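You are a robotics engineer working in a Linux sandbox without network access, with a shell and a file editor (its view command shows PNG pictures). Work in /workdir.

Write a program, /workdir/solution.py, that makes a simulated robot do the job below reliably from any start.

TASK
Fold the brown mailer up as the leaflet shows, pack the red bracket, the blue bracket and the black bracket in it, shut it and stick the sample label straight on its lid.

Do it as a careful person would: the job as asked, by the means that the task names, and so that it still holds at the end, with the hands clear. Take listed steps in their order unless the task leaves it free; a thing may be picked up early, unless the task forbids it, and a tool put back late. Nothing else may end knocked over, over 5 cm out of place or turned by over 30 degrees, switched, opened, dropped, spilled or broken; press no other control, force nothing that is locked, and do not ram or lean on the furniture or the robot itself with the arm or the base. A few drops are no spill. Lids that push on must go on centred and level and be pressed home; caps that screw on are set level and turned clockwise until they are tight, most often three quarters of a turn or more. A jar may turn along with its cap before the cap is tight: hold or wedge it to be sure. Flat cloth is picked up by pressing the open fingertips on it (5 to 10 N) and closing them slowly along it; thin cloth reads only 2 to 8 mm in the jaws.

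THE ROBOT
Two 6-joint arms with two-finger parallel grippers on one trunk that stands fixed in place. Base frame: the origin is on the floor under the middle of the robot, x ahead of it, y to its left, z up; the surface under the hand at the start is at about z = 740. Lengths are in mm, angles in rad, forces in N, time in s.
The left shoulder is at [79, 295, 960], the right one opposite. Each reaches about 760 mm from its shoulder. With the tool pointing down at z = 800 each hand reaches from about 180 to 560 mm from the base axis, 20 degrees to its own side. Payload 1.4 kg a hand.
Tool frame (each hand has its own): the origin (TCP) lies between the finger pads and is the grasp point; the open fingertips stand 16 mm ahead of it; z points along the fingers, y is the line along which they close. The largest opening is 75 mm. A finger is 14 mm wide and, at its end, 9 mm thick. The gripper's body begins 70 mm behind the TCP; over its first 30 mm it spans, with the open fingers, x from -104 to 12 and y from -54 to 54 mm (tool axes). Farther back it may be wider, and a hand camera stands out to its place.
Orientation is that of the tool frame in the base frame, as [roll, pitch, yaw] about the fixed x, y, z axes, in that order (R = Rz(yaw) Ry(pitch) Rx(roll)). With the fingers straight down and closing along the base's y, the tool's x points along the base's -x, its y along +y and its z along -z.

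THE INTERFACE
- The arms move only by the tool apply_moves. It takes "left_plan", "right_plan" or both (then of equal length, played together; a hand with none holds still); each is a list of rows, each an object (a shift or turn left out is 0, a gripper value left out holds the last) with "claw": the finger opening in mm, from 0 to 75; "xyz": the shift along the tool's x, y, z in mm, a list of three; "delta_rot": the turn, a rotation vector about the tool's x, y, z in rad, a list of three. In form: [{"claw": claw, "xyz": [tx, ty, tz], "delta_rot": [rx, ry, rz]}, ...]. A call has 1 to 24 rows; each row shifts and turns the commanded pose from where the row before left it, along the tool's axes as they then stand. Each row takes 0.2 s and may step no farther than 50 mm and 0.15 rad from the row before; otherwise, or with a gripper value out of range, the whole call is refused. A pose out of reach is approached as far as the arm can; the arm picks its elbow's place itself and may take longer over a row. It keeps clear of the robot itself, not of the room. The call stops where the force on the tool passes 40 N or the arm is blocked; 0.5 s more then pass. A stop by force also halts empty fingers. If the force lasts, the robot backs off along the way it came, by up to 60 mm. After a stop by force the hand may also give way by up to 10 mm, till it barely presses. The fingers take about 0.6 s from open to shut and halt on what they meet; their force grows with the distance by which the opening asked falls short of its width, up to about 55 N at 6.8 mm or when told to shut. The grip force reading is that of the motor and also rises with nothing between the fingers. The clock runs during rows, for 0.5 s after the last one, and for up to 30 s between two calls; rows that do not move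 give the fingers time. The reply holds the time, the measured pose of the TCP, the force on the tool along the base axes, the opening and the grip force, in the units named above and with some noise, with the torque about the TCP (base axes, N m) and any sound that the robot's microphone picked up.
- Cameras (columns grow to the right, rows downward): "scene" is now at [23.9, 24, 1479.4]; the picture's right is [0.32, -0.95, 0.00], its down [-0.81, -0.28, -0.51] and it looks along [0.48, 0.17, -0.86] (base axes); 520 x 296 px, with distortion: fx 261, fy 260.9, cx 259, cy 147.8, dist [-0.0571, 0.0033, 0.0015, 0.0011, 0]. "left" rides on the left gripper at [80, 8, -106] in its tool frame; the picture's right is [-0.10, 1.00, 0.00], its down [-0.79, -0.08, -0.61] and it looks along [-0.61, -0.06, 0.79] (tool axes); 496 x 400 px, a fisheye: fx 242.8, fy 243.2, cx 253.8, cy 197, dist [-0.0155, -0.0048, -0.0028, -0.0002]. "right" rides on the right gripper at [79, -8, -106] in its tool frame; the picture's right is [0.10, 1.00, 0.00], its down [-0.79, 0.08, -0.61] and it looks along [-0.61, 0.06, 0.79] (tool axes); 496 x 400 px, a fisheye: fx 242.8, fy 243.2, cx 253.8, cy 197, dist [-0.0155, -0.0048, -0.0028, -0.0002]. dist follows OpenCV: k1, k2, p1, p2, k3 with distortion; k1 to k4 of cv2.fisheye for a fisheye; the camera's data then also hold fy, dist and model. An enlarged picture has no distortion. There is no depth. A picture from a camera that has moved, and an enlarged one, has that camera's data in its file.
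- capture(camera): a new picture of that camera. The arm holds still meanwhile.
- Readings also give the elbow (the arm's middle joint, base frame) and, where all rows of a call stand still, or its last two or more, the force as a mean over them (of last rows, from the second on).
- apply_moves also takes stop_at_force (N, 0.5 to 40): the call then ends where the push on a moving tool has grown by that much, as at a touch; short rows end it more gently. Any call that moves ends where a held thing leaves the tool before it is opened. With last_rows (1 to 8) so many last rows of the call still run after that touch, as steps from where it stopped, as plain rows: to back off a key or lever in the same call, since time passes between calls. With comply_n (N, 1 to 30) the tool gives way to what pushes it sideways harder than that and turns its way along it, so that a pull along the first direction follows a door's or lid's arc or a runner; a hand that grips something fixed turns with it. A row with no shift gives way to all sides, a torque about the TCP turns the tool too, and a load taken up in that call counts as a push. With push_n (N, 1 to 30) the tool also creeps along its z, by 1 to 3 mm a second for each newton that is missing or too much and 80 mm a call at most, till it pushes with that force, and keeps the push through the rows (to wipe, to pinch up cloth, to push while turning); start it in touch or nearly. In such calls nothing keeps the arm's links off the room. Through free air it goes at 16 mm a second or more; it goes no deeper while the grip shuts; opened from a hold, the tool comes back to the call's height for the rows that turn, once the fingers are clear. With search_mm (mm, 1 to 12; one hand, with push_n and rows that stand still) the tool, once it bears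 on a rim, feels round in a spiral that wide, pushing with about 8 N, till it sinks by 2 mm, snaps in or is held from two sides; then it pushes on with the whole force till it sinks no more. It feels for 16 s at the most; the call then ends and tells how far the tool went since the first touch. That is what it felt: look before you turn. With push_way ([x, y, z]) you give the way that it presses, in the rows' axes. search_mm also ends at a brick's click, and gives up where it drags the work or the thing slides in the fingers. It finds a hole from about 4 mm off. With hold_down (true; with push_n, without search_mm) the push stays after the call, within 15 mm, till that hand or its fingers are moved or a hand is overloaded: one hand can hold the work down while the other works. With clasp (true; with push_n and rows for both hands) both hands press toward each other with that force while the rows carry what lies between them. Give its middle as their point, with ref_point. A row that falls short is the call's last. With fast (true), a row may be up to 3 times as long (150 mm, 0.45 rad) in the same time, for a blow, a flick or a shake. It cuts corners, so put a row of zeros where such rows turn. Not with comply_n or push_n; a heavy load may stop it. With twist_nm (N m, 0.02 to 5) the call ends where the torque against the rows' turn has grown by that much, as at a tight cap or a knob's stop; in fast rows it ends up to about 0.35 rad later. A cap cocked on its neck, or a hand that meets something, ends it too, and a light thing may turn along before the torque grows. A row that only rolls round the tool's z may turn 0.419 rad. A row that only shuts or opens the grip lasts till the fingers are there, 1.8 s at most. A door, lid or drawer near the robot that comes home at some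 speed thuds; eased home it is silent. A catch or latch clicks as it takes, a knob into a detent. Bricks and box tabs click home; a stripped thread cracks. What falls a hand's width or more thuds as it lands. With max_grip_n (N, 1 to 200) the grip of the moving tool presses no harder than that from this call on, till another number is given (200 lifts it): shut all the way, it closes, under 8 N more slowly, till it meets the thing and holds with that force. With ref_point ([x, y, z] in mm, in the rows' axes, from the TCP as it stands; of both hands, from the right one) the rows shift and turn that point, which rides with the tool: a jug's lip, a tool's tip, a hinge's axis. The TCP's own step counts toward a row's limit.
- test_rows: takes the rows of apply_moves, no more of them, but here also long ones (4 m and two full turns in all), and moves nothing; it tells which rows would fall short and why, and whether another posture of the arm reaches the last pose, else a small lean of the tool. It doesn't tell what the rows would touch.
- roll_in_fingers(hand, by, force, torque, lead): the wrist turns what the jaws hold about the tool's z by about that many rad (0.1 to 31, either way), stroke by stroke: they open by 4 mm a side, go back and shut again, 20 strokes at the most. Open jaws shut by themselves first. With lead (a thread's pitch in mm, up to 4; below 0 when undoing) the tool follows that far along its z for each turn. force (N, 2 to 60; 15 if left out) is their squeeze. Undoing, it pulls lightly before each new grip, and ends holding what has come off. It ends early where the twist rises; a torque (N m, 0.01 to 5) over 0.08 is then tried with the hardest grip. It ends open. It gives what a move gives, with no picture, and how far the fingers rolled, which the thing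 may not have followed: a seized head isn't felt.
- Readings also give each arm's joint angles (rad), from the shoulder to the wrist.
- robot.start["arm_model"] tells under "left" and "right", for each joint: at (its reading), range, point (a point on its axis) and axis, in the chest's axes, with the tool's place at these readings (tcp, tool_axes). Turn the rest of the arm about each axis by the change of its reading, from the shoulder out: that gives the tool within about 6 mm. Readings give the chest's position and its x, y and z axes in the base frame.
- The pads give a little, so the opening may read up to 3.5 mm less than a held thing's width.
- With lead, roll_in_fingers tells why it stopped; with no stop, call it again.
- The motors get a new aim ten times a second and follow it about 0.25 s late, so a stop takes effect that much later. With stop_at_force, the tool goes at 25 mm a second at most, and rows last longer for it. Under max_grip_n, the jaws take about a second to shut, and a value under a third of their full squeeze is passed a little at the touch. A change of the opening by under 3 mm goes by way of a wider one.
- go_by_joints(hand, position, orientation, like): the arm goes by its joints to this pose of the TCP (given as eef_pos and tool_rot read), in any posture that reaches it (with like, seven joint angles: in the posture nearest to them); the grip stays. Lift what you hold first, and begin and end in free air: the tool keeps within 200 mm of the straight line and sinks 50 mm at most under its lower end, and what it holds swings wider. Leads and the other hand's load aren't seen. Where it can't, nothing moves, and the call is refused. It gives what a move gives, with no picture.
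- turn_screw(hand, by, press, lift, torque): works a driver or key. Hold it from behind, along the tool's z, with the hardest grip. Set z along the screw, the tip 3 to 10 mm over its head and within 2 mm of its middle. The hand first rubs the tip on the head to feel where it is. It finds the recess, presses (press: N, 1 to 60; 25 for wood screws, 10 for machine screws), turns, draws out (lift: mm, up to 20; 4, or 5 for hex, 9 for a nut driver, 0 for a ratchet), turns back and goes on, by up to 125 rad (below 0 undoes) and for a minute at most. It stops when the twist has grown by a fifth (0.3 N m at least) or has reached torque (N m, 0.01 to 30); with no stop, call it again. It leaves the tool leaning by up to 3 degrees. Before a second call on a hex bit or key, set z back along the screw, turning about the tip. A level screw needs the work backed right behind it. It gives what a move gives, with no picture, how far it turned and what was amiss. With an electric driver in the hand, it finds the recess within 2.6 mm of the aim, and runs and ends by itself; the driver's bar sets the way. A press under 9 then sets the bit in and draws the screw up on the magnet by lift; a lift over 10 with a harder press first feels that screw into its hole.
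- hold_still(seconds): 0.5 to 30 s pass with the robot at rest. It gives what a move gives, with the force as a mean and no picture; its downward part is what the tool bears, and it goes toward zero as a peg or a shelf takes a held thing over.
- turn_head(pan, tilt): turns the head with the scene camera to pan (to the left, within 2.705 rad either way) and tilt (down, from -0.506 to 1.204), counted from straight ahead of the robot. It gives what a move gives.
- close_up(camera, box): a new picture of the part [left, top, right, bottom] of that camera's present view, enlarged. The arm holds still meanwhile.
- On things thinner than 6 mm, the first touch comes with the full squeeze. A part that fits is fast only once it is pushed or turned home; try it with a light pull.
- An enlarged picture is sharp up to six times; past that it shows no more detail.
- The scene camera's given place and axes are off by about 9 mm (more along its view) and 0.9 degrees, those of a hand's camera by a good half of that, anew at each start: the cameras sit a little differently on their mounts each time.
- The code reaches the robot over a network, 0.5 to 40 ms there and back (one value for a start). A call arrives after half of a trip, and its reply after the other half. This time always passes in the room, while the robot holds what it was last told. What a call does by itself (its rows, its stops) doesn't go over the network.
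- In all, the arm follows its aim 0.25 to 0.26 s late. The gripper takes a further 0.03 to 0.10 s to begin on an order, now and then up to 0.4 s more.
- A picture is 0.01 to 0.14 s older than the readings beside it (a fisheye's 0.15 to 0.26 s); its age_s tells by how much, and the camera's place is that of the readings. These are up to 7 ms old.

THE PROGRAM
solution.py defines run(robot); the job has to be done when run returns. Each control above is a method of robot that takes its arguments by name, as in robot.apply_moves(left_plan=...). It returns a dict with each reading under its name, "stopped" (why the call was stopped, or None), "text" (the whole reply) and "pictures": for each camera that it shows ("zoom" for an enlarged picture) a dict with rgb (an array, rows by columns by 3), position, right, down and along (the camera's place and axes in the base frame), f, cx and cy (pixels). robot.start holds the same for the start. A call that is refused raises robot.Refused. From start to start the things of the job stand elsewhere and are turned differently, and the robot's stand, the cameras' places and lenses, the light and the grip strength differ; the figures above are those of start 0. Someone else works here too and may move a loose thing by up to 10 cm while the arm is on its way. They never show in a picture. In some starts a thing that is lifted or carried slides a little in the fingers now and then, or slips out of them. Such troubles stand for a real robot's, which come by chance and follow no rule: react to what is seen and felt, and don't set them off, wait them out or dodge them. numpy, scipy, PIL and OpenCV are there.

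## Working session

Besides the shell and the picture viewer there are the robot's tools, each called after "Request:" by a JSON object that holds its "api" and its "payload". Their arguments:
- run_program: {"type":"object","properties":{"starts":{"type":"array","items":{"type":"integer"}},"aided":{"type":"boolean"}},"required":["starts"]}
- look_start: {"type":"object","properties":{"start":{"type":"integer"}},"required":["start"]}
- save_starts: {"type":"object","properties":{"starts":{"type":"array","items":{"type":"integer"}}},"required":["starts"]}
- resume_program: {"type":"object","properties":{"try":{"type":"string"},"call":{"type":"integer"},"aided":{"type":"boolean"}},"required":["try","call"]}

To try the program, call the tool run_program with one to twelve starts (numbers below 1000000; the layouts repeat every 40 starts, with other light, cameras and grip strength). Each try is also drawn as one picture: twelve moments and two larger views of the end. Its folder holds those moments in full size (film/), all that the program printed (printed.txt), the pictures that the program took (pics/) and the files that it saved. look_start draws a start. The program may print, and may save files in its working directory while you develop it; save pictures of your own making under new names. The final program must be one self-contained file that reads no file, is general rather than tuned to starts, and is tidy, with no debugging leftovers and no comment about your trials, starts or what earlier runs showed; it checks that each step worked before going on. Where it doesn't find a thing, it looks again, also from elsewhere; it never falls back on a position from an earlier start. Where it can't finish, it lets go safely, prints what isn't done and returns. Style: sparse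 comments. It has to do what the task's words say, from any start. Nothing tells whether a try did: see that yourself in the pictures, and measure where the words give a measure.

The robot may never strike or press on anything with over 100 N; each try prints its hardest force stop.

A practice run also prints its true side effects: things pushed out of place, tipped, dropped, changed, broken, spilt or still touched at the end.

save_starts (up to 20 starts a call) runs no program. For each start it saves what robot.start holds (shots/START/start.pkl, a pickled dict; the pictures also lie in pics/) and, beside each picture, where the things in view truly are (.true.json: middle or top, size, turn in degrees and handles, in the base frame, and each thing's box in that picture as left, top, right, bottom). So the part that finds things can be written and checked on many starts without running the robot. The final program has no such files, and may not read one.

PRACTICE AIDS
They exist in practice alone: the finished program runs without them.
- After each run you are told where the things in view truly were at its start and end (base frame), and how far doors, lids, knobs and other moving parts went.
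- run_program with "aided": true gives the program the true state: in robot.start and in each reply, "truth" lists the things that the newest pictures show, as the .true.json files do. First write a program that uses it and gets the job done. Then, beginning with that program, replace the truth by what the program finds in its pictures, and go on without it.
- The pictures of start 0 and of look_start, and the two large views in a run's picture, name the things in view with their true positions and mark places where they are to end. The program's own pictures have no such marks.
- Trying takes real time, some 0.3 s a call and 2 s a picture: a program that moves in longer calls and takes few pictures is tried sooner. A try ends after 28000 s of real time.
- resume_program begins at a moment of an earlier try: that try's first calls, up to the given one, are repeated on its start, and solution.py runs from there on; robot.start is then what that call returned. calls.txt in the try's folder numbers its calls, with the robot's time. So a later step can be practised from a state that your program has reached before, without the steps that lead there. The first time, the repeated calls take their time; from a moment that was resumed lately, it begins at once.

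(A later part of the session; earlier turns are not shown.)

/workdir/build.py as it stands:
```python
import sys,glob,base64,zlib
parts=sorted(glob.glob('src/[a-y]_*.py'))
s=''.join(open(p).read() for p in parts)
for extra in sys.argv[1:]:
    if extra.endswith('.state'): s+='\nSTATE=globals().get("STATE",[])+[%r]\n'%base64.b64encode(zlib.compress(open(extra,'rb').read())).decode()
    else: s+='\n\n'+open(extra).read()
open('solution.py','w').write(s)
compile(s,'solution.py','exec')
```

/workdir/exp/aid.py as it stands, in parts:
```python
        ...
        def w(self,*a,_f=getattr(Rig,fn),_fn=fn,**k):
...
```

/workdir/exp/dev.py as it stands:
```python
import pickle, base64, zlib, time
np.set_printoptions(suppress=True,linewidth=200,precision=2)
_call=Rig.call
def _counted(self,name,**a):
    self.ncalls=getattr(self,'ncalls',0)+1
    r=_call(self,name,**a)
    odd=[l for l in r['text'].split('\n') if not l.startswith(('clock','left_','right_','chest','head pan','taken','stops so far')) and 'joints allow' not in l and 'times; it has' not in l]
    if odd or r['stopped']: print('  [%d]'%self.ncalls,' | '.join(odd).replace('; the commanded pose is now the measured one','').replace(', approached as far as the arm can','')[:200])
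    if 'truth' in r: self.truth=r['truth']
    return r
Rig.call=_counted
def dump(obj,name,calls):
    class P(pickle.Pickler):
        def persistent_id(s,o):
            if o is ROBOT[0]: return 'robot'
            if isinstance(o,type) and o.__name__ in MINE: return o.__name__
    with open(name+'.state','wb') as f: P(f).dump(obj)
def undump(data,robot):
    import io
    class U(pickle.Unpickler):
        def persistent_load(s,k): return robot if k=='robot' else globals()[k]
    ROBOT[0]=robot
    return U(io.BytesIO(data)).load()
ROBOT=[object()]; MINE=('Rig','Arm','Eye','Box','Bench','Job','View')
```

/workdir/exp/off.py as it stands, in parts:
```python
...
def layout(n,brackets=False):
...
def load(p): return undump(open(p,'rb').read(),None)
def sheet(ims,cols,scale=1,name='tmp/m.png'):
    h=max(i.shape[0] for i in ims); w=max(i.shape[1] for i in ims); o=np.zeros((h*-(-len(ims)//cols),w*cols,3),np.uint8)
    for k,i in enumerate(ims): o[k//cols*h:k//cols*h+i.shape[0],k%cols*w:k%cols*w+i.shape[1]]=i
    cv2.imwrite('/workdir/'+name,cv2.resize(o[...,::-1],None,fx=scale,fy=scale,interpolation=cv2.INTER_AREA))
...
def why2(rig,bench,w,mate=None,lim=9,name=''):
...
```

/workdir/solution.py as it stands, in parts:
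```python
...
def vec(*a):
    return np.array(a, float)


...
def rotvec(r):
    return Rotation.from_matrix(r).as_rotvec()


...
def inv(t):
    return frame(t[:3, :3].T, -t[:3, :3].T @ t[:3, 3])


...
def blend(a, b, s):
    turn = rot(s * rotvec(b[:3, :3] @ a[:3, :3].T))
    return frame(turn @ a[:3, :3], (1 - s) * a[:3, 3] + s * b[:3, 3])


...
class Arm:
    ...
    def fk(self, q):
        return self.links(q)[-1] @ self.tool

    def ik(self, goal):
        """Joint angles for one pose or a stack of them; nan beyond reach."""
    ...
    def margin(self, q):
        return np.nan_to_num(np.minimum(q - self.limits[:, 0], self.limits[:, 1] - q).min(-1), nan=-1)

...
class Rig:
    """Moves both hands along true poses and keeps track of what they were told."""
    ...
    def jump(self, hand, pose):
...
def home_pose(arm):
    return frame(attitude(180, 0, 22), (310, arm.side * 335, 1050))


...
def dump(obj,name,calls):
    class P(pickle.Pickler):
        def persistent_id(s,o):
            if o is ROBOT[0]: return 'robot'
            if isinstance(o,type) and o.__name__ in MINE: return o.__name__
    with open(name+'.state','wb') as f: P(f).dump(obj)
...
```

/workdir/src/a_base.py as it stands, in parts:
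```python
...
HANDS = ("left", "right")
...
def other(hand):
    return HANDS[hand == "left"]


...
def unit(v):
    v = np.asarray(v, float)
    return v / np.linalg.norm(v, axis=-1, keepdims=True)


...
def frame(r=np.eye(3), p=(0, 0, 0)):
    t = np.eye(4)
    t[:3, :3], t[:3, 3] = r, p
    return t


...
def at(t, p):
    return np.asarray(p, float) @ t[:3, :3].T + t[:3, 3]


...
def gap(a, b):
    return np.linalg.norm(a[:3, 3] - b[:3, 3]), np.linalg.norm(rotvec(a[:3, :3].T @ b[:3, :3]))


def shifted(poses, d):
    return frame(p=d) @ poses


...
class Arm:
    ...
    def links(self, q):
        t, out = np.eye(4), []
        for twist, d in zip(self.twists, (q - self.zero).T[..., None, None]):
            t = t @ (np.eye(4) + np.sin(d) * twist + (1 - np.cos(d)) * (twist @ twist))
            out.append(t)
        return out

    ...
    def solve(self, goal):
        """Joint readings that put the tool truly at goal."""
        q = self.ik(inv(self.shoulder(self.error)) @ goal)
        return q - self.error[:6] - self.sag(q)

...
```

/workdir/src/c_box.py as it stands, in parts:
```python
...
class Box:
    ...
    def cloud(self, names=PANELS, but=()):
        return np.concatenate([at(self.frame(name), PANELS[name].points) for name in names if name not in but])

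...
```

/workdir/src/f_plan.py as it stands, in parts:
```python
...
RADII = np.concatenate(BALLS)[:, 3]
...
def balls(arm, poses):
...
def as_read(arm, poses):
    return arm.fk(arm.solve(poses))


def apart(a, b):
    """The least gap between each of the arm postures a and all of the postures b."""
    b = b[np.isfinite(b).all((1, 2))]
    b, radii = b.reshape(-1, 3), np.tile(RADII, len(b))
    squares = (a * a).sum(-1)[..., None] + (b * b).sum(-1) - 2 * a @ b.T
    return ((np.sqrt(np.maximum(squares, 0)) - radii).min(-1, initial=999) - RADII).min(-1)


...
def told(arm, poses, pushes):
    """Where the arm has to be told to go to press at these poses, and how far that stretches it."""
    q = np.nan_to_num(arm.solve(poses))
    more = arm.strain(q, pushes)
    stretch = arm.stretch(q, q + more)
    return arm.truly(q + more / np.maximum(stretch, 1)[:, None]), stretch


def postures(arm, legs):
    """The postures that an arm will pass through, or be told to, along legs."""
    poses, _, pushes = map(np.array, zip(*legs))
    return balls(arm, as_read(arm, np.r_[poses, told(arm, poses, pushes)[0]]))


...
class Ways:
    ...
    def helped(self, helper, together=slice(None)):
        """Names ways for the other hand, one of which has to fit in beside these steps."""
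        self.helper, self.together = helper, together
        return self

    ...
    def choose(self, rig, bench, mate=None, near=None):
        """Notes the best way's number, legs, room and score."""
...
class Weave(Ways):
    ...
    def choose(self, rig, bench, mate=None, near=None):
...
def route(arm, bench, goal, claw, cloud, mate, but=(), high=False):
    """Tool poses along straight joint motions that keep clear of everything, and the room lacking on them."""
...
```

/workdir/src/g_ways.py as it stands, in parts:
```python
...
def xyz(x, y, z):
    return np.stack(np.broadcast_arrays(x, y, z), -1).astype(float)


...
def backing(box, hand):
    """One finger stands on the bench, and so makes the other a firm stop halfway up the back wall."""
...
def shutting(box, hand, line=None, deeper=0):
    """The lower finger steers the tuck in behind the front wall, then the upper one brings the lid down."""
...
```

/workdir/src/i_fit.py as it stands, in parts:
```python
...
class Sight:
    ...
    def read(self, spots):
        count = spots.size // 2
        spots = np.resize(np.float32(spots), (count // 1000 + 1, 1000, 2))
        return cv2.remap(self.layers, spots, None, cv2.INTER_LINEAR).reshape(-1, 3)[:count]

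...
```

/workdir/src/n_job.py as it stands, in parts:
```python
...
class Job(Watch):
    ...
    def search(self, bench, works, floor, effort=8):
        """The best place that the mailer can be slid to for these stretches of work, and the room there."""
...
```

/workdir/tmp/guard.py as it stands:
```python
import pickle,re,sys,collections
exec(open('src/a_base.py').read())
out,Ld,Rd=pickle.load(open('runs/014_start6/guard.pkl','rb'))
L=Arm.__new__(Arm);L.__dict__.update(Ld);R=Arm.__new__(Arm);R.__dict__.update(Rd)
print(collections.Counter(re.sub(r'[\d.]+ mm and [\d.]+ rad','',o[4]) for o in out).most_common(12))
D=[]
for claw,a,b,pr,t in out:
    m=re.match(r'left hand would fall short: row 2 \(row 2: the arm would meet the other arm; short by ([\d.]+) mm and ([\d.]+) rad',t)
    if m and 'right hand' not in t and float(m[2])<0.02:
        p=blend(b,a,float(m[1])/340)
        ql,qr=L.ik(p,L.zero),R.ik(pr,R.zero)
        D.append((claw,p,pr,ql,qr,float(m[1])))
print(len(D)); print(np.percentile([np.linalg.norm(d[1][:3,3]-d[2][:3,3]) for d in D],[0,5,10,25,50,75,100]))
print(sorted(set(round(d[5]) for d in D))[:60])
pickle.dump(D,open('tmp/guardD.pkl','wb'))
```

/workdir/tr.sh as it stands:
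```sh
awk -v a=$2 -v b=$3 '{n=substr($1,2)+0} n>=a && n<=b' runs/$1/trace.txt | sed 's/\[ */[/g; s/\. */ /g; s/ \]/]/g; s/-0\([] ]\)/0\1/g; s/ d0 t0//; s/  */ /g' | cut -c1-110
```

View /workdir/tmp/m.png

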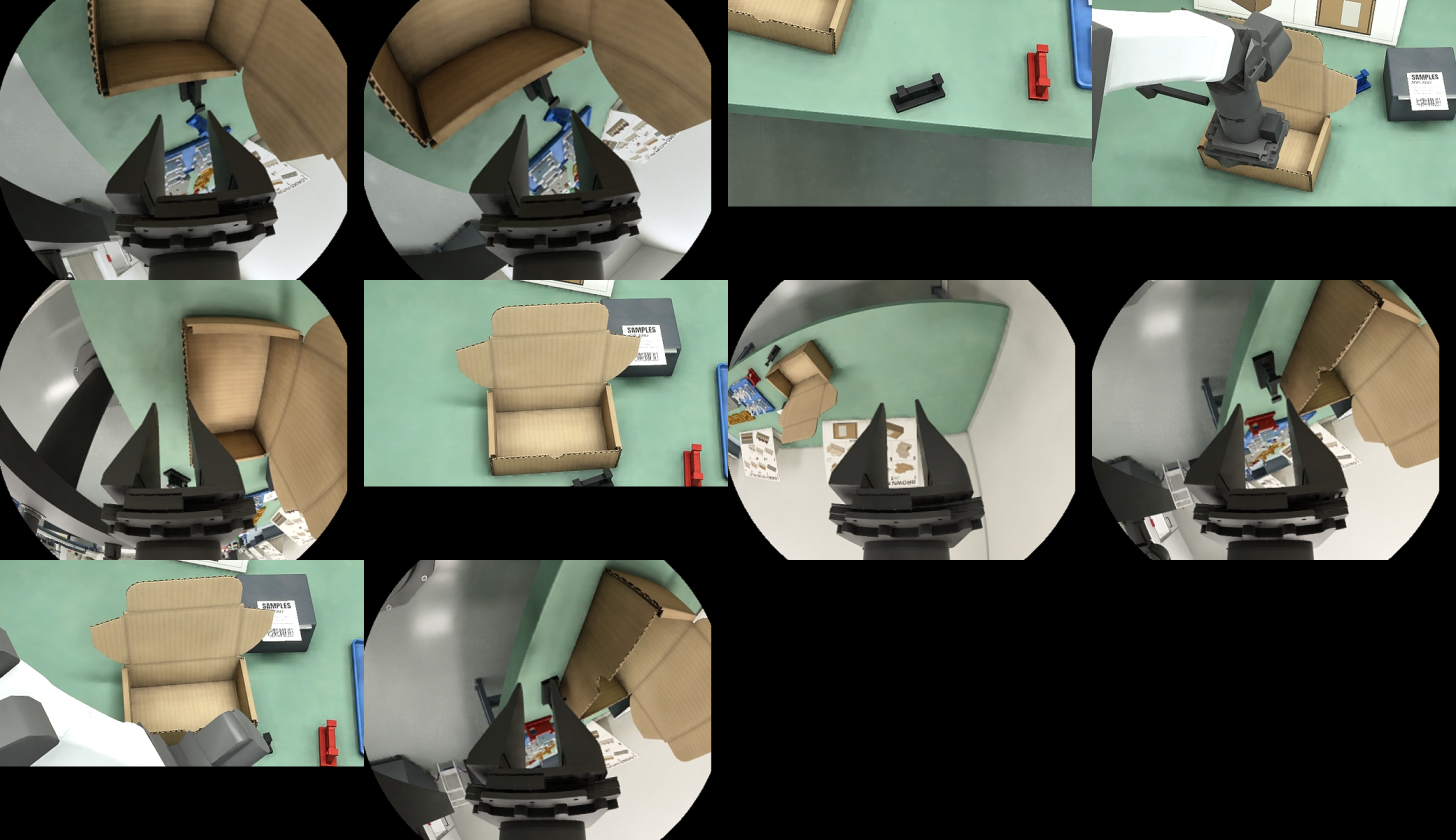

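```bash
cd /workdir; sed -n 150,303p src/a_base.py; python3 lg.py 131:44 400 700; cat exp/dry.py
```

```text
class Arm:
    """Kinematics. `error` holds the joints' offsets from their readings, then the shoulder's misplacement."""

    def __init__(self, hand, start):
        model = start["arm_model"][hand]
        chest = np.array(start["chest position"], float)
        self.hand = hand
        self.side = 1 if hand == "left" else -1
        self.points = np.array(model["point"])[JOINTS] + chest
        self.axes = unit(np.array(model["axis"])[JOINTS])
        self.twists = [np.r_[np.c_[np.cross(np.eye(3), a), np.cross(p, a)], np.zeros((1, 4))]
                       for p, a in zip(self.points, self.axes)]
        self.zero = np.array(model["at"])[JOINTS]
        self.limits = np.array(model["range"])[JOINTS]
        axes = Rotation.from_matrix(np.array(model["tool_axes"]).T).as_matrix()
        self.tool = frame(axes, model["tcp"] + chest)
        self.error = np.zeros(11)
        self.command = read_pose(start, hand)
        self.astray = 0.0
        self.claw, self.contact = 75.0, TIP
        self.bias = np.zeros(6)
        self.want = self.push = np.zeros(6)
        self.note(start)
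        self.forget()

    def forget(self):
        """Takes where the arm is for where it should be."""
        self.aim, self.want, self.push = self.pose, self.q, np.zeros(3)
        self.trend = self.lag = np.zeros(6)

    def note(self, reply):
        self.q = np.array(reply[self.hand + "_joint angles"])[JOINTS]
        self.lag = (self.want - self.q) * self.push.any()
        self.read = read_pose(reply, self.hand)
        self.force = np.array(reply[self.hand + "_wrist_force"])
        self.width, self.squeeze = reply[self.hand + "_width"], reply[self.hand + "_grip_force"]

    def links(self, q):
        t, out = np.eye(4), []
        for twist, d in zip(self.twists, (q - self.zero).T[..., None, None]):
            t = t @ (np.eye(4) + np.sin(d) * twist + (1 - np.cos(d)) * (twist @ twist))
            out.append(t)
        return out

    def fk(self, q):
        return self.links(q)[-1] @ self.tool

    def ik(self, goal):
        """Joint angles for one pose or a stack of them; nan beyond reach."""
        x, y, z, p = np.moveaxis(goal[..., :3, :], -1, 0)
        wrist = p + WRIST[0] * x + WRIST[2] * z - self.points[0] * (1, 1, 0) - self.points[1] * Z
        bearing = np.arctan2(wrist[..., 1], wrist[..., 0])
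        out = np.stack([np.cos(bearing), np.sin(bearing), 0 * bearing], -1)
        pitch = np.arctan2(dot(z, out), z[..., 2]) % (2 * np.pi)
        r, h = dot(wrist, out) - 20 - 74 * np.sin(pitch), wrist[..., 2] - 74 * np.cos(pitch)
        upper, fore = 264.0, np.hypot(60, 245)
        with np.errstate(invalid="ignore"):
            elbow = np.arccos((r * r + h * h - upper ** 2 - fore ** 2) / (2 * upper * fore))
        shoulder = np.arctan2(r, h) - np.arctan2(fore * np.sin(elbow), upper + fore * np.cos(elbow))
        across = np.cos(pitch)[..., None] * out - np.sin(pitch)[..., None] * Z
        return np.stack([-self.side * bearing, shoulder, elbow + CROOK, pitch - shoulder - elbow - CROOK,
                         np.arccos(np.clip(-self.side * dot(z, np.cross(Z, out)), -1, 1)),
                         self.side * np.arctan2(dot(y, across), dot(x, across))], -1)

    def margin(self, q):
        return np.nan_to_num(np.minimum(q - self.limits[:, 0], self.limits[:, 1] - q).min(-1), nan=-1)

    def sag(self, q):
        """The joints' unread bending under the arm's weight; left out for a stack of postures."""
        if q.ndim > 1:
            return 0
        links = self.links(q)
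        p = np.array([at(l, p) for l, p in zip(links, self.points)])
        axes = np.array([l[:3, :3] @ a for l, a in zip(links, self.axes)])
        centres = np.array([p[0], (p[1] + p[2]) / 2, (p[2] + p[3]) / 2, p[4], p[5],
                            at(links[-1] @ self.tool, (-40, 0, -90))])
        moments = np.cumsum((MASSES[:, None] * centres)[::-1], 0)[::-1] - np.cumsum(MASSES[::-1])[::-1, None] * p
        return GIVE * 9.81e-3 * (moments[:, 0] * axes[:, 1] - moments[:, 1] * axes[:, 0])

    def shoulder(self, error):
        return frame(p=error[6:9]) @ hinge(self.points[0], (error[9], error[10], 0), 1)

    def truly(self, q, error=None, sag=None):
        error = self.error if error is None else error
        return self.shoulder(error) @ self.fk(q + error[:6] + (self.sag(q) if sag is None else sag))

    def solve(self, goal):
        """Joint readings that put the tool truly at goal."""
        q = self.ik(inv(self.shoulder(self.error)) @ goal)
        return q - self.error[:6] - self.sag(q)

    def strain(self, q, force):
        """How far the command has to lead each joint for the tips to press with a force."""
        links = self.links(q)
        tip = links[-1] @ self.tool @ np.r_[self.contact, 1]
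        return SOFT / 1000 * np.stack([dot(l[..., :3, :3] @ a, np.cross((tip - l @ np.r_[p, 1])[..., :3], force))
                                       for l, a, p in zip(links, self.axes, self.points)], -1)

    def stretch(self, a, b):
        """The gap between two postures. Much beyond 1, the robot takes the arm for blocked."""
        d = self.fk(a) - self.fk(b)
        return np.maximum(np.linalg.norm(d[..., :3, 3], axis=-1) / 96, np.linalg.norm(d[..., :3, :3], axis=(-2, -1)) / 0.395)

    def order(self, goal, push):
        """The next pose to command so that the tool is at goal while its tips press with push (N)."""
        q = self.solve(goal)
        if self.margin(q) < 0:
            raise Failed("a pose is out of the %s arm's reach" % self.hand)
        self.trend = np.clip(self.trend + (q - self.want) / 0.004, -1, 1)
        self.aim, self.want, self.push = goal, q, push
        lead = DRAG * self.trend - self.bias
        if push.any():
            more = self.strain(q, push)
            full = self.stretch(q, q + more)
            lagging = max(self.stretch(q - self.lag, q + more) - full, 0)
            lead = lead + more * min(1, np.clip(1.13 - lagging, 0.5, 1) / full)
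        return self.fk(np.clip(q + lead, self.limits[:, 0] + 0.015, self.limits[:, 1] - 0.015))

    @property
    def pose(self):
        return self.truly(self.q)


# ---------------------------------------------------------------- cameras

def camera_pose(pic):
    axes = np.column_stack([pic["right"], pic["down"], pic["along"]])
    return frame(Rotation.from_matrix(axes).as_matrix(), pic["position"])


def pixels(pic, q):
    x, y, z = q[..., 0], q[..., 1], q[..., 2]
    if pic.get("model") == "fisheye":
        r = np.hypot(x, y) + 1e-9
        th = np.arctan2(r, z)
        s = th * np.polyval(np.r_[pic["dist"][::-1], 1], th * th) / r
        u, v = x * s, y * s
    else:
        u, v = x / np.maximum(z, 1), y / np.maximum(z, 1)
        if pic.get("model") == "radial":
            k1, k2, p1, p2, k3 = pic["dist"]
            r2 = np.minimum(u * u + v * v, 3)
            s = 1 + r2 * (k1 + r2 * (k2 + r2 * k3))
            u, v = (u * s + 2 * p1 * u * v + p2 * (r2 + 2 * u * u),
                    v * s + p1 * (r2 + 2 * v * v) + 2 * p2 * u * v)
    return np.stack([pic["cx"] + pic["f"] * u, pic["cy"] + pic.get("fy", pic["f"]) * v], -1)


def project(pic, cam, points):
    return pixels(pic, at(inv(cam), points))


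def sample(image, uv):
    return map_coordinates(image, [uv[..., 1], uv[..., 0]], order=1, cval=np.nan)
== 131:44 ; #417 (416 180 -100) d4 tuck=-0; pin left room 3; tuck_ear right room 4; #436 rfe=79; tuck_ear right room 0; #448 rbe=86; #458 (416 174 -99) d6 ri=-3; curl right room -3; in curl
WTT close sides: right hand has no room; withdraw #468; #480 rt=-6 ri=4
close_side #485 1166s; place (380 205 -70) 8 [] 24s; #510 rw=-10; #517 (384 197 -68) d9 rt=22 ri=37 rbe=95; ERR#517 rt:22/6 ri:37/52; #531 lfe=87 ro=40 rt=11 ri=15; #569 (384 205 -68) d6 ro=54 rt=31 ri=70 rfe=83; ERR#569 rbe:96/86; #577 (377 203 -69) d9 rfe=80 rbe=81
close_side #577 1415s; place (460 80 -90) 9 [] 8s; #580 ro=51; #602 rw=-7; #636 (471 92 -83) d20 ro=59 rt=47 ri=61 rfe=85 rbe=85; #644 (463 82 -88) d19 ro=52
close_side #644 1563s; place (460 80 -90) 9 [] 14s; #647 ri=64; roll right room 1; #689 rt=35 ri=81 rfe=82; #697 lfe=85 rw=-10
close_side #697 1705s; place (460 80 -90) 9 [] 15s; roll right room 1
"dry run with ideal physics"
exec(open('/workdir/tmp/t2.py').read().split("if __name__")[0])
import traceback
class Refused(Exception): pass
def dry(n,angles=None,pose=None,locked_=(),packed=False):
    j=mkjob(n,not packed); rig=j.rig; rig.robot=types.SimpleNamespace(Refused=Refused)
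    if angles: j.box=Box(pose if pose is not None else j.box.pose,angles)
    for s in locked_: j.locked.append(s); j.box=locked(j.box,s)
    if packed: j.packed=dict(zip(BRACKETS,SLOTS))
    def play(rows,restore=True):
        for h,(p,c) in rows[-1].items():
            a=rig[h]; a.command=p; a.claw=c; a.q=a.want; a.width=max(c,3); a.squeeze=9
        if any(f.name=='roll' for f in traceback.extract_stack()): rig.clicks+=0.2
    rig.play=play; rig.call=lambda *a,**k: None
    j.observe=lambda hand=None: None; j.spot=lambda *a,**k: True; j.spot_label=lambda *a,**k: True; j.sight_label=lambda *a: None; j.label_on_lid=lambda: np.eye(4)
    ap=j.approach
    def approach(make,mate=None,look=None):
        t=time.time(); w=ap(make,mate,look); print('   %s/%s %s room %.0f %.0fs'%(*[f.name for f in traceback.extract_stack()[-3:-1]],w.hand,w.room,time.time()-t),flush=True); return w
    j.approach=approach; fp=j.find_place
    def find_place(works,wishes=()):
        t=time.time(); p=fp(works,wishes); print('   place',pz(p),'%.0f'%j.rate(j.bench,works,p[None],-12)[0],['%.0f'%j.rate(j.bench,[w],p[None],-12)[0] for w in wishes],'%.0fs'%(time.time()-t)); return p
    j.find_place=find_place; pe=j.pending
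    def pending():
        w,s=pe(); print(w,pz(j.box.pose),flush=True); return w,s
    j.pending=pending
    return j
if __name__=='__main__':
    j=dry(int(sys.argv[1])); j.work()
```

```bash
cd /workdir; python3 lg.py 131:47 650 900; grep -n "meet" runs/131_start47/log.txt | head -8; bash tr.sh 131_start47 734 760; cat > tmp/a1.py <<'E'
exec(open('/workdir/exp/off.py').read())
j=load('runs/131_start47/s734.state'); rig=j.rig; print(j.box.angles)
for hand in HANDS:
    stop=other(hand); st=backing(j.box,stop); w=shutting(j.box,hand).helped(st,slice(1,None,3)).choose(rig,j.bench); print(hand,w.room)
    mate=j.postures(shutting(j.box,hand).helped(backing(j.box,stop)))
    b=why2(rig,j.bench,st,mate,name='back')
    pose=shifted(b.legs[1][0],-j.box.pose[:3,1]*7); m=postures(rig[stop],[(pose,40,-15*Z)])
    s=why2(rig,j.bench,shutting(j.box,hand,b.lines[b.way]),m,name='shut')
    print([round(float(apart(postures(rig[hand],[l]),m).min())) for l in s.legs])
    arm=rig[hand]; poses,room=route(arm,j.bench,s.legs[0][0],42,j.box.cloud(),m); print(room,apart(balls(arm,as_read(arm,np.array(poses))),m).round())
E
OMP_NUM_THREADS=1 python3 tmp/a1.py
```

```text
== 131:47 ; #659 back=88 lt=86 lw=-1 rw=-6; #669 lid=-3 lw=29; #673 rw=-2; #685 (438 31 -89) d5 lw=178; #697 tuck=53 rt=81 rw=-5; #702 lw=175; #712 rw=33; #716 lbe=94; #727 lw=105 rw=171; place (380 30 -80) 13 ['25'] 9s; #734 (390 26 -82) d12 lid=1 rw=108
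shut #734 1892s; #738 back=85; [743] right meet 18.0(x2); in shut
WTT shut lid: a hand fell short; withdraw #744; [746] left meet 15.0(x2); #752 lid=-2 rw=103; #759 rw=108
shut #759 1938s; #763 lid=1; [768] right meet 19.0; #770 (385 26 -81) d4 rw=104(x2); in shut
WTT shut lid: a hand fell short; withdraw #771; #784 front=93; #790 front=89 rw=108
shut #790 1997s(x2); #801 (385 26 -81) d4 rw=104(x2); in shut
WTT shut lid: a hand fell short; withdraw #802; #815 front=94; #821 front=89
shut #821 2065s; #825 rw=109(x2); #832 rw=103(x2); in shut
WTT shut lid: a hand fell short; withdraw #833; #846 front=93; #852 front=89 rw=108
shut #852 2127s(x2); in shut
WTT shut lid: a hand fell short; withdraw #861; #874 (381 25 -80) d4 front=93 rw=104; #880 front=89 rfe=93
shut #880 2195s
55:  [536] right hand out of reach: row 3 (row 3: the arm would meet the other arm; short by 8.0 mm and 0.017 rad)
83:  [743] right hand out of reach: row 24 (row 24: the arm would meet the other arm; short by 18.0 mm and 0.052 rad)
84:  [744] right hand out of reach: row 3 (row 3: the arm would meet the other arm; short by 3.0 mm and 0.0 rad)
88:  [746] left hand out of reach: row 1 (row 1: the arm would meet the other arm; short by 15.0 mm and 0.035 rad)
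89:  [748] left hand out of reach: row 1 (row 1: the arm would meet the other arm; short by 14.0 mm and 0.017 rad)
94:  [768] right hand out of reach: row 20 (row 20: the arm would meet the other arm; short by 19.0 mm and 0.052 rad)
96:  [771] right hand out of reach: row 1 (row 1: the arm would meet the other arm; short by 9.0 mm and 0.035 rad)
103:  [799] right hand out of reach: row 20 (row 20: the arm would meet the other arm; short by 14.0 mm and 0.035 rad)
#740 m l [-21 81 27] err [1 0 0] [0 0 0] w39 9/40 g0 F4 
#741 m l [-22 70 22] err [0 1 1] [0 0 0] w39 9/40 g0 F3 
#742 m l [-25 71 16] err [-3 2 -6] [1 1 0] w39 0/40 g0 F16 
{'front': np.float64(88.46548995006468), 'back': np.float64(85.23240363192961), 'lid': np.float64(1.195398682460618), 'tuck': np.float64(52.02797761196622), 'left outer': np.float64(88.75501474701132), 'left top': np.float64(85.67830833461319), 'left inner': np.float64(104.56026845501212), 'left front ear': np.float64(88.45840410857869), 'left back ear': np.float64(95.54346617386364), 'left wing': np.float64(103.81239985701171), 'right outer': np.float64(90.03019144152357), 'right top': np.float64(80.98532407937901), 'right inner': np.float64(99.06768252626439), 'right front ear': np.float64(89.33517243358932), 'right back ear': np.float64(89.84136408474912), 'right wing': np.float64(107.74856828418508)}
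left -7.6635565757751465
   back right room -8 way 1345 {'feeder': (-7, 1), 'own': (-8, 1)}
   shut left room 25 way 15 {}
[43, 45, 71, 77, 68, 59, 49, 55, 65, 67, 80]
0.289276123046875 [365. 346. 325. 305. 284. 262. 240. 218. 197. 175. 155. 136. 120. 100.  81.  63.  43.]
right 9.504135131835938
   back left room 5 way 571 {'own': (5, 1)}
   shut right room 25 way 66 {}
[42, 51, 84, 87, 77, 77, 78, 91, 102, 103, 114]
1.25848388671875 [484. 465. 446. 426. 405. 383. 360. 336. 312. 288. 263. 238. 214. 189. 161. 132. 104.  78.  56.  42.]
```

```bash
cd /workdir; sed -n 738,752p runs/131_start47/calls.txt | cut -c1-200; ls runs/131_start47/pics | grep -E "^7[4-9][0-9].*png" | head -30; cat >> tmp/a1.py <<'E'
def segs(arm,q): return np.array([at(l,p) for l,p in zip(arm.links(q),arm.points)])
ql=rig['left'].solve(pose); qr=rig['right'].solve(s.legs[0][0]); print(ql,qr); L=segs(rig['left'],ql); R=segs(rig['right'],qr); print(L.round(),R.round())
o,_=told(rig['left'],pose[None],(-15*Z)[None]); print(o[0],pose); Lo=segs(rig['left'],rig['left'].solve(o[0])); print(Lo.round())
B=balls(rig['right'],s.legs[0][0]); print(B.round())
for P in (L,Lo):
  for a,b_ in ((1,2),(2,3),(3,4)):
    line=np.linspace(P[a],P[b_],30); d=np.linalg.norm(B[:,None]-line,axis=-1)-RADII[:,None]; print(a,b_,d.min().round(),np.unravel_index(d.argmin(),d.shape))
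E
OMP_NUM_THREADS=1 python3 tmp/a1.py | tail -62
```

```text
738 1399.2 s capture
739 1400.3 s apply_moves
740 1401.6 s apply_moves
741 1403.4 s apply_moves
742 1404.9 s apply_moves
743 1410.8 s apply_moves
744 1411.9 s apply_moves
745 1411.9 s close_up
746 1412.7 s apply_moves
747 1413.6 s apply_moves
748 1414.3 s apply_moves
749 1414.3 s close_up
750 1414.4 s capture
751 1414.4 s capture
752 1417.9 s go_by_joints
743_zoom.png
744_right.png
756_zoom.png
757_right.png
761_zoom.png
762_right.png
771_zoom.png
772_right.png
775_zoom.png
776_right.png
785_zoom.png
786_left.png
787_right.png
793_zoom.png
794_left.png
795_right.png
798_zoom.png
799_left.png
{'front': np.float64(88.46548995006468), 'back': np.float64(85.23240363192961), 'lid': np.float64(1.195398682460618), 'tuck': np.float64(52.02797761196622), 'left outer': np.float64(88.75501474701132), 'left top': np.float64(85.67830833461319), 'left inner': np.float64(104.56026845501212), 'left front ear': np.float64(88.45840410857869), 'left back ear': np.float64(95.54346617386364), 'left wing': np.float64(103.81239985701171), 'right outer': np.float64(90.03019144152357), 'right top': np.float64(80.98532407937901), 'right inner': np.float64(99.06768252626439), 'right front ear': np.float64(89.33517243358932), 'right back ear': np.float64(89.84136408474912), 'right wing': np.float64(107.74856828418508)}
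left -7.6635565757751465
   back right room -8 way 1345 {'feeder': (-7, 1), 'own': (-8, 1)}
   shut left room 25 way 15 {}
[43, 45, 71, 77, 68, 59, 49, 55, 65, 67, 80]
0.289276123046875 [365. 346. 325. 305. 284. 262. 240. 218. 197. 175. 155. 136. 120. 100.  81.  63.  43.]
right 9.504135131835938
   back left room 5 way 571 {'own': (5, 1)}
   shut right room 25 way 66 {}
[42, 51, 84, 87, 77, 77, 78, 91, 102, 103, 114]
1.25848388671875 [484. 465. 446. 426. 405. 383. 360. 336. 312. 288. 263. 238. 214. 189. 161. 132. 104.  78.  56.  42.]
[0.23 1.04 1.34 0.61 0.72 0.17] [ 0.96  0.73  1.03  0.88  2.19 -0.65]
[[  60.  300.  919.]
 [  80.  295.  960.]
 [ 301.  243. 1093.]
 [ 508.  194.  958.]
 [ 557.  182.  890.]
 [ 516.  164.  862.]] [[  60. -300.  919.]
 [  72. -284.  960.]
 [ 172. -139. 1156.]
 [ 316.   68. 1168.]
 [ 356.  126. 1122.]
 [ 361.   97. 1078.]]
[[ -0.99   0.09  -0.1  441.14]
 [  0.14   0.81  -0.57 101.21]
 [  0.03  -0.58  -0.81 707.03]
 [  0.     0.     0.     1.  ]] [[ -0.99   0.08  -0.09 456.84]
 [  0.12   0.66  -0.74  69.52]
 [  0.    -0.74  -0.67 772.26]
 [  0.     0.     0.     1.  ]]
[[  60.  300.  919.]
 [  80.  295.  960.]
 [ 311.  241. 1075.]
 [ 501.  195.  916.]
 [ 544.  185.  844.]
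 [ 502.  173.  814.]]
[[ 399.   49. 1032.]
 [ 402.  109. 1019.]
 [ 414.  140. 1070.]
 [ 363.  146. 1022.]
 [ 412.   92. 1068.]
 [ 356.   90. 1020.]
 [ 414.   60. 1093.]
 [ 358.   58. 1021.]
 [ 350.   90. 1078.]
 [ 359.  -45. 1065.]
 [ 361.    7. 1063.]
 [ 340.   90. 1094.]
 [ 369.  140. 1130.]
 [ 348.   54. 1152.]
 [ 301.   90. 1153.]
 [ 378.  145. 1116.]
 [ 315.   57. 1118.]
 [ 291.   23. 1162.]
 [ 252.  -32. 1159.]]
1 2 89.0 (np.int64(12), np.int64(29))
2 3 69.0 (np.int64(15), np.int64(8))
3 4 138.0 (np.int64(1), np.int64(0))
1 2 87.0 (np.int64(15), np.int64(29))
2 3 74.0 (np.int64(3), np.int64(10))
3 4 156.0 (np.int64(1), np.int64(0))
```

```bash
cd /workdir; ls exp | head -60; cat > exp/guard2.py <<'E'
import pickle
def run(robot):
    rig=Rig(robot); rng=np.random.default_rng(int(abs(robot.start['left_eef_pos'][0])*10)); out=[]
    for h in HANDS: rig.jump(h,home_pose(rig[h]))
    for still,mover in (('left','right'),('right','left')):
        A,B=rig[still],rig[mover]; s=A.side
        for trial in range(3):
            q=vec(rng.uniform(.1,.6),rng.uniform(.5,.9),rng.uniform(1.2,1.6),rng.uniform(.3,.7),rng.uniform(.7,1.6),rng.uniform(-.3,.3))
            P=A.fk(q)
            if P[2,3]<880 or P[0,3]>560: q[1]-=.25; P=A.fk(q)
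            try: rig.jump(still,P)
            except Exception as e: print(e); continue
            qa=A.ik(A.command); J=np.array([at(l,p) for l,p in zip(A.links(qa),A.points)]); n=0
            for _ in range(3000):
                qb=vec(rng.uniform(.6,1.5),rng.uniform(0,1),rng.uniform(.6,1.9),rng.uniform(0,1.3),rng.uniform(.8,2.6),rng.uniform(-1.5,1.5))
                G=B.fk(qb); way=np.array([blend(B.command,G,t) for t in np.linspace(0,1,13)[1:]]); bl=balls(B,way)
                if not np.isfinite(bl).all() or (B.margin(B.ik(way))<.05).any() or G[2,3]<850: continue
                line=np.r_[np.linspace(J[1],J[2],10)[4:],np.linspace(J[2],J[3],10)[:5]]
                d=(np.linalg.norm(bl[:,:,None]-line,axis=-1)-RADII[:,None]).min((1,2))
                if d[-1]>25 or d[0]<100 or apart(bl,balls(A,A.command[None]))[d>25].min()<25: continue
                k=np.argmax(d<80); here=B.command; rows=[]; way=[blend(B.command,G,t) for t in np.r_[np.linspace(0,k/12,5)[1:],np.linspace(k/12,1,21)[1:]]]
                for p in way:
                    st=inv(here)@p; rows.append(dict(xyz=st[:3,3].round(2).tolist(),delta_rot=rotvec(st[:3,:3]).round(4).tolist())); here=p
                try: t=robot.test_rows(**{mover+'_plan':rows})['text']
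                except Exception as e: print(e); continue
                out.append((still,A.command,np.array(way),t)); n+=1
                if n>=14: break
            rig.jump(still,home_pose(A))
    pickle.dump(out,open('g.pkl','wb')); print(len(out),out[0][3][:400])
E
cp solution.py keep/solution_131.py; python3 build.py exp/guard2.py
```

```text
aid.py
body.py
dev.py
dry.py
e10.py
e11.py
e12.py
e13.py
e14.py
e15.py
e16.py
e17.py
e18.py
e19.py
e2.py
e20.py
e21.py
e22.py
e23.py
e24.py
e25.py
e26.py
e27.py
e28.py
e29.py
e3.py
e30.py
e31.py
e32.py
e33.py
e34.py
e35.py
e36.py
e37.py
e38.py
e39.py
e4.py
e40.py
e41.py
e42.py
e43.py
e44.py
e45.py
e46.py
e47.py
e48.py
e49.py
e5.py
e50.py
e51.py
e52.py
e53.py
e54.py
e55.py
e56.py
e57.py
e58.py
e59.py
e6.py
e60.py
```

Request:
{"api": "run_program", "payload": {"starts": [16,9], "aided": true}}

```text
start 16: the program ran to its end; ended at 26 s after 98 calls; force stops 0; side effects: none; picture: runs/132_start16/film.png
truly, at the start (base frame, mm): brown mailer middle [478.0, 246.0, 741.0], turned -131.0 degrees; red bracket middle [532.0, -75.0, 758.0], turned -164.0 degrees; brown mailer inside top [481.0, 243.0, 743.0], turned -131.0 degrees; blue bracket middle [468.0, -211.0, 758.0], turned 18.0 degrees; black bracket middle [440.0, -72.0, 758.0], turned -155.0 degrees; sample label middle [678.0, -155.0, 815.0], turned -101.0 degrees; brown mailer right front ear middle [339.0, 214.0, 741.0], turned to -0.0 degrees (shut 90.0, open 0.0); brown mailer right outer wall middle [398.0, 153.0, 741.0], turned to -0.0 degrees (shut 90.0, open 0.0); brown mailer right wall top middle [377.0, 128.0, 741.0], turned to 0.0 degrees (shut 90.0, open 0.0); brown mailer right inner wall middle [356.0, 104.0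, 741.0], turned to 0.0 degrees (shut 90.0, open 0.0); brown mailer front wall middle [413.0, 301.0, 741.0], turned to 0.0 degrees (shut 90.0, open 0.0); brown mailer right back ear middle [467.0, 104.0, 741.0], turned to 0.0 degrees (shut 90.0, open 0.0); brown mailer back wall middle [543.0, 190.0, 741.0], turned to -0.0 degrees (shut 90.0, open 0.0); brown mailer right lid wing middle [539.0, 56.0, 741.0], turned to 0.0 degrees (shut 90.0, open 0.0); pallet bracket middle [470.0, -427.0, 762.0], turned -90.0 degrees; pallet bracket middle [470.0, -481.0, 762.0], turned -87.0 degrees
truly, at the end (base frame, mm): brown mailer middle [478.0, 246.0, 741.0], turned -131.0 degrees; red bracket middle [532.0, -75.0, 758.0], turned -164.0 degrees; brown mailer inside top [481.0, 243.0, 743.0], turned -131.0 degrees; blue bracket middle [468.0, -211.0, 758.0], turned 18.0 degrees; black bracket middle [440.0, -72.0, 758.0], turned -155.0 degrees; sample label middle [678.0, -155.0, 815.0], turned -101.0 degrees; brown mailer front wall middle [413.0, 301.0, 741.0], turned to 0.0 degrees (shut 90.0, open 0.0); pallet bracket middle [470.0, -373.0, 762.0], turned -93.0 degrees; brown mailer right front ear middle [339.0, 214.0, 741.0], turned to -0.0 degrees (shut 90.0, open 0.0); pallet bracket middle [470.0, -427.0, 762.0], turned -90.0 degrees; pallet bracket middle [470.0, -481.0, 762.0], turned -87.0 degrees; brown mailer left front ear middle [489.0, 388.0, 741.0], turned to -0.0 degrees (shut 90.0, open 0.0); brown mailer right outer wall middle [398.0, 153.0, 741.0], turned to -0.0 degrees (shut 90.0, open 0.0); shallow bracket tray middle [520.0, -427.0, 747.0], turned -90.0 degrees; brown mailer right wall top middle [377.0, 128.0, 741.0], turned to 0.0 degrees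 (shut 90.0, open 0.0); brown mailer right inner wall middle [356.0, 104.0, 741.0], turned to 0.0 degrees (shut 90.0, open 0.0)
truly, parts that move: brown mailer right front ear turns from 90 (shut) to 0 (open) degrees: -0 at the start, -0 to -0 on the way, -0 at the end; brown mailer right outer wall turns from 90 (shut) to 0 (open) degrees: -0 at the start, -0 to -0 on the way, -0 at the end; brown mailer right wall top turns from 90 (shut) to 0 (open) degrees: 0 at the start, 0 to 0 on the way, 0 at the end; brown mailer right inner wall turns from 90 (shut) to 0 (open) degrees: 0 at the start, 0 to 0 on the way, 0 at the end; brown mailer front wall turns from 90 (shut) to 0 (open) degrees: 0 at the start, 0 to 0 on the way, 0 at the end; brown mailer right back ear turns from 90 (shut) to 0 (open) degrees: 0 at the start, 0 to 0 on the way, 0 at the end; brown mailer back wall turns from 90 (shut) to 0 (open) degrees: -0 at the start, -0 to -0 on the way, -0 at the end; brown mailer right lid wing turns from 90 (shut) to 0 (open) degrees: 0 at the start, 0 to 0 on the way, 0 at the end
84 right hand would fall short: row 10, 11, 12, 13, 14, 15, 16, 17, 18, 19, 20, 21, 22, 23, 24 (row 10: the arm would meet the other arm; short by 10.0 mm and 0.035 rad; no clear posture reaches the last pose from here)

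start 9: the program ran to its end; ended at 23 s after 98 calls; force stops 0; side effects: none; picture: runs/132_start9/film.png
truly, at the start (base frame, mm): brown mailer middle [477.0, 277.0, 741.0], turned -74.0 degrees; red bracket middle [448.0, -11.0, 758.0], turned -116.0 degrees; brown mailer inside top [481.0, 278.0, 743.0], turned -74.0 degrees; blue bracket middle [401.0, -157.0, 758.0], turned -39.0 degrees; black bracket middle [646.0, -160.0, 758.0], turned 95.0 degrees; sample label middle [625.0, -52.0, 815.0], turned -94.0 degrees; brown mailer right front ear middle [427.0, 144.0, 741.0], turned to -0.0 degrees (shut 90.0, open 0.0); pallet bracket middle [470.0, -381.0, 762.0], turned -87.0 degrees; brown mailer front wall middle [395.0, 254.0, 741.0], turned to 0.0 degrees (shut 90.0, open 0.0); pallet bracket middle [470.0, -327.0, 762.0], turned -90.0 degrees; pallet bracket middle [470.0, -273.0, 762.0], turned -93.0 degrees; brown mailer right outer wall middle [510.0, 159.0, 741.0], turned to -0.0 degrees (shut 90.0, open 0.0); brown mailer left front ear middle [365.0, 365.0, 741.0], turned to -0.0 degrees (shut 90.0, open 0.0); brown mailer right wall top middle [518.0, 128.0, 741.0], turned to 0.0 degrees (shut 90.0, open 0.0); shallow bracket tray middle [520.0, -327.0, 747.0], turned -90.0 degrees; brown mailer right inner wall middle [527.0, 97.0, 741.0], turned to 0.0 degrees (shut 90.0, open 0.0)
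truly, at the end (base frame, mm): brown mailer middle [477.0, 277.0, 741.0], turned -74.0 degrees; red bracket middle [448.0, -11.0, 758.0], turned -116.0 degrees; brown mailer inside top [481.0, 278.0, 743.0], turned -74.0 degrees; blue bracket middle [401.0, -157.0, 758.0], turned -39.0 degrees; black bracket middle [646.0, -160.0, 758.0], turned 95.0 degrees; sample label middle [625.0, -52.0, 815.0], turned -94.0 degrees; brown mailer left front ear middle [365.0, 365.0, 741.0], turned to -0.0 degrees (shut 90.0, open 0.0); pallet bracket middle [470.0, -327.0, 762.0], turned -90.0 degrees; brown mailer front wall middle [395.0, 254.0, 741.0], turned to 0.0 degrees (shut 90.0, open 0.0); pallet bracket middle [470.0, -381.0, 762.0], turned -87.0 degrees; pallet bracket middle [470.0, -273.0, 762.0], turned -93.0 degrees; brown mailer left outer wall middle [444.0, 395.0, 741.0], turned to -0.0 degrees (shut 90.0, open 0.0); brown mailer left wall top middle [435.0, 426.0, 741.0], turned to 0.0 degrees (shut 90.0, open 0.0); brown mailer left inner wall middle [427.0, 457.0, 741.0], turned to 0.0 degrees (shut 90.0, open 0.0); shallow bracket tray middle [520.0, -327.0, 747.0], turned -90.0 degrees; brown mailer right front ear middle [427.0, 144.0, 741.0], turned to -0.0 degrees (shut 90.0, open 0.0)
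truly, parts that move: brown mailer right front ear turns from 90 (shut) to 0 (open) degrees: -0 at the start, -0 to -0 on the way, -0 at the end; brown mailer front wall turns from 90 (shut) to 0 (open) degrees: 0 at the start, 0 to 0 on the way, 0 at the end; brown mailer right outer wall turns from 90 (shut) to 0 (open) degrees: -0 at the start, -0 to -0 on the way, -0 at the end; brown mailer left front ear turns from 90 (shut) to 0 (open) degrees: -0 at the start, -0 to -0 on the way, -0 at the end; brown mailer right wall top turns from 90 (shut) to 0 (open) degrees: 0 at the start, 0 to 0 on the way, 0 at the end; brown mailer right inner wall turns from 90 (shut) to 0 (open) degrees: 0 at the start, 0 to 0 on the way, 0 at the end; brown mailer left outer wall turns from 90 (shut) to 0 (open) degrees: -0 at the start, -0 to -0 on the way, -0 at the end; brown mailer left wall top turns from 90 (shut) to 0 (open) degrees: 0 at the start, 0 to 0 on the way, 0 at the end
84 right hand would fall short: row 7, 8, 9, 10, 11, 12, 13, 14, 15, 16, 17, 18, 19, 20, 21, 22, 23, 24 (row 7: the arm would meet the other arm; short by 4.0 mm and 0.0 rad; no clear posture reaches the last pose from here)
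```

```bash
cd /workdir; cat > tmp/a1.py <<'E'
exec(open('/workdir/exp/off.py').read())
from scipy.optimize import least_squares
D=[]
for n in (16,9):
    rig=layout(n)[0]
    for still,C,way,t in pickle.load(open('runs/132_start%d/g.pkl'%n,'rb')):
        m=re.search(r'row (\d+): the arm would meet the other arm; short by ([\d.]+)',t)
        A,B=rig[still],rig[other(still)]
        if not m: print('free',t[:80]); continue
        k=int(m[1])-1; step=gap(way[k-1],way[k])[0]; P=blend(way[k-1],way[k],np.clip(1-float(m[2])/step,0,1))
        q=A.ik(C); J=np.array([at(l,p) for l,p in zip(A.links(q),A.points)])
        al=unit(J[3]-J[2]); pv=unit(np.cross(J[2]-J[1],al)); F=frame(np.c_[al,pv,np.cross(al,pv)],J[3]); up=unit(J[2]-J[1])
        D.append((at(inv(F),balls(B,P)),up@F[:3,:3],apart(balls(B,P[None]),balls(A,C[None]))[0]))
print(len(D),np.percentile([d[2] for d in D],[5,25,50,75]))
def dist(x):
    out=[]
    for b,up,ap in D:
        C=np.array([(x[0],0,x[1]),(x[3],0,x[4]),(-252,0,0)-up*x[6]]); R=x[[2,5,7]]
        d=np.linalg.norm(b[:,None]-C,axis=-1)-RADII[:,None]-R; out.append((min(d.min(),ap),d.min(0).argmin() if d.min()<ap else 3))
    return np.array(out)
r=least_squares(lambda x:dist(x)[:,0]-12,vec(-180,0,45,-252,0,50,70,45),loss='soft_l1',f_scale=4); print(r.x); o=dist(r.x)
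for k in range(4): print(k,(o[:,1]==k).sum(),np.percentile(o[o[:,1]==k,0],[0,10,50,90,100]) if (o[:,1]==k).any() else '')
E
OMP_NUM_THREADS=1 python3 tmp/a1.py
```

```text
free left hand would fall short: row 14, 15, 16, 17, 18, 19, 20, 21, 22, 23, 24 (row 
167 [ 41.5   61.31  84.53 112.93]
[-4022.05  8110.31  8821.04  -235.84    60.07    81.31    77.37    35.28]
0 31 [-43.16  -8.71  11.41  45.66  59.64]
1 84 [-6.78  2.99 11.79 32.84 61.31]
2 49 [-1.09  1.98 11.44 29.51 73.  ]
3 3 [ 2.25  7.85 30.25 35.09 36.3 ]
```

```bash
cd /workdir; cat > tmp/a1.py <<'E'
exec(open('/workdir/exp/off.py').read())
from scipy.optimize import least_squares
D=[]
def fr(A,C):
    q=A.ik(C); J=np.array([at(l,p) for l,p in zip(A.links(q),A.points)])
    al=unit(J[3]-J[2]); b=-A.side*q[0]; pv=np.cross(Z,vec(np.cos(b),np.sin(b),0)); return frame(np.c_[al,pv,np.cross(al,pv)],J[3]),J[2],unit(J[2]-J[1]),balls(A,C)
for n in (16,9):
    rig=layout(n)[0]
    for still,C,way,t in pickle.load(open('runs/132_start%d/g.pkl'%n,'rb')):
        m=re.search(r'row (\d+): the arm would meet the other arm; short by ([\d.]+)',t)
        A,B=rig[still],rig[other(still)]
        if not m: continue
        k=int(m[1])-1; step=gap(way[k-1],way[k])[0]; P=blend(way[k-1],way[k],np.clip(1-float(m[2])/step,0,1))
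        if k>0 and float(m[2])<step+3: D.append((fr(A,C),fr(B,P)))
print(len(D))
def dist(x):
    out=[]; R=np.r_[RADII,x[8:14]]
    for two in D:
        a,b=[np.r_[bl,at(F,np.c_[x[0:8:2],np.zeros(4),x[1:8:2]]),[e-up*70,e-up*140]] for F,e,up,bl in two]
        d=np.linalg.norm(a[:,None]-b,axis=-1)-R[:,None]-R; out.append((d.min(),*np.unravel_index(d.argmin(),d.shape)))
    return np.array(out)
best=None
for sg in (1,-1):
  x0=vec(-130,30*sg,-185,45*sg,-235,58*sg,-252,0,35,35,38,40,35,35)
  r=least_squares(lambda x:np.r_[dist(x)[:,0]-12,(x-x0)*.15],x0,loss='soft_l1',f_scale=4); print(r.cost,r.x); o=dist(r.x)
  print(np.percentile(o[:,0],[0,5,25,50,75,95,100]))
  for k in range(len(RADII),len(RADII)+6):
    m=o[:,1:].max(1)==k; print(k,m.sum(),np.percentile(o[m,0],[0,10,50,90,100]) if m.any() else '')
E
OMP_NUM_THREADS=1 python3 tmp/a1.py
```

```text
163
5825.018907295231 [ -82.47   70.3  -185.     45.   -235.     58.   -265.6    92.96   88.88   35.     38.    108.1    33.31   23.49]
[-29.04 -11.39   5.1   12.12  20.74  41.98  63.27]
19 19 [-29.04  -5.96  12.95  27.66  33.48]
20 0 
21 0 
22 99 [-25.97  -7.81  12.35  40.45  61.55]
23 37 [ 3.03  5.1  11.91 26.58 37.85]
24 8 [ 6.79  8.95 11.23 38.62 63.27]
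5813.057539402192 [ -77.34   54.41 -176.7   -34.62 -246.07  -53.12 -271.13  103.54   89.71   11.28   11.16  113.65   33.58   23.49]
[-37.23 -11.45   5.57  11.56  18.88  44.72  63.27]
19 25 [-37.23  -5.53  11.41  27.64  57.11]
20 1 [11.56 11.56 11.56 11.56 11.56]
21 1 [11.55 11.55 11.55 11.55 11.55]
22 89 [-29.21  -8.31  11.15  41.31  59.28]
23 39 [ 2.75  4.84 11.84 25.72 37.57]
24 8 [ 6.79  8.95 11.23 38.62 63.27]
```

```bash
cd /workdir; sed -i '/^def dist/,$d' tmp/a1.py; cat >> tmp/a1.py <<'E'
im=np.full((700,1400,3),255,np.uint8); rows=[]
for (F,e,up,bl),(F2,e2,up2,b2) in D:
    line=np.r_[at(F,xyz(np.linspace(0,-252,15),0,0)),e-up*np.arange(18,200,18)[:,None]]
    l2=np.r_[at(F2,xyz(np.linspace(-140,-252,7),0,0))]; b=np.r_[b2,l2]; R=np.r_[RADII,[30]*7]
    d=np.linalg.norm(b[:,None]-line,axis=-1)-R[:,None]; i,k=np.unravel_index(d.argmin(),d.shape)
    p=at(inv(F),b[i]); c=at(inv(F),line[k]); s=c+unit(p-c)*d.min(); rows.append((i,k,d.min()))
    col=(255,0,0) if i<9 else (0,160,0) if i<11 else (0,0,255) if i<19 else (0,0,0)
    cv2.circle(im,(int(600+s[0]*1.4),int(350-s[2]*1.4)),3,col,-1); cv2.circle(im,(int(1300+s[0]*1.4),int(350-s[1]*1.4)),3,col,-1)
for o in (600,1300): cv2.line(im,(o,350),(int(o-252*1.4),350),(0,0,0),2)
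sheet([im],1,0.8); rows=np.array(rows)
for i in np.unique(rows[:,0]): m=rows[:,0]==i; print(i,m.sum(),np.percentile(rows[m,2],[0,25,50,75,100]).round())
E
OMP_NUM_THREADS=1 python3 tmp/a1.py
```

```text
163
0.0 7 [100. 105. 111. 124. 136.]
1.0 39 [ 62.  79. 100. 117. 158.]
2.0 19 [ 42.  60.  75.  84. 120.]
3.0 18 [43. 65. 69. 78. 97.]
5.0 3 [ 84.  91.  98. 103. 109.]
6.0 2 [ 89.  95. 100. 106. 112.]
9.0 3 [ 57.  78. 100. 103. 105.]
12.0 14 [31. 34. 40. 45. 49.]
15.0 58 [31. 41. 46. 61. 86.]
```

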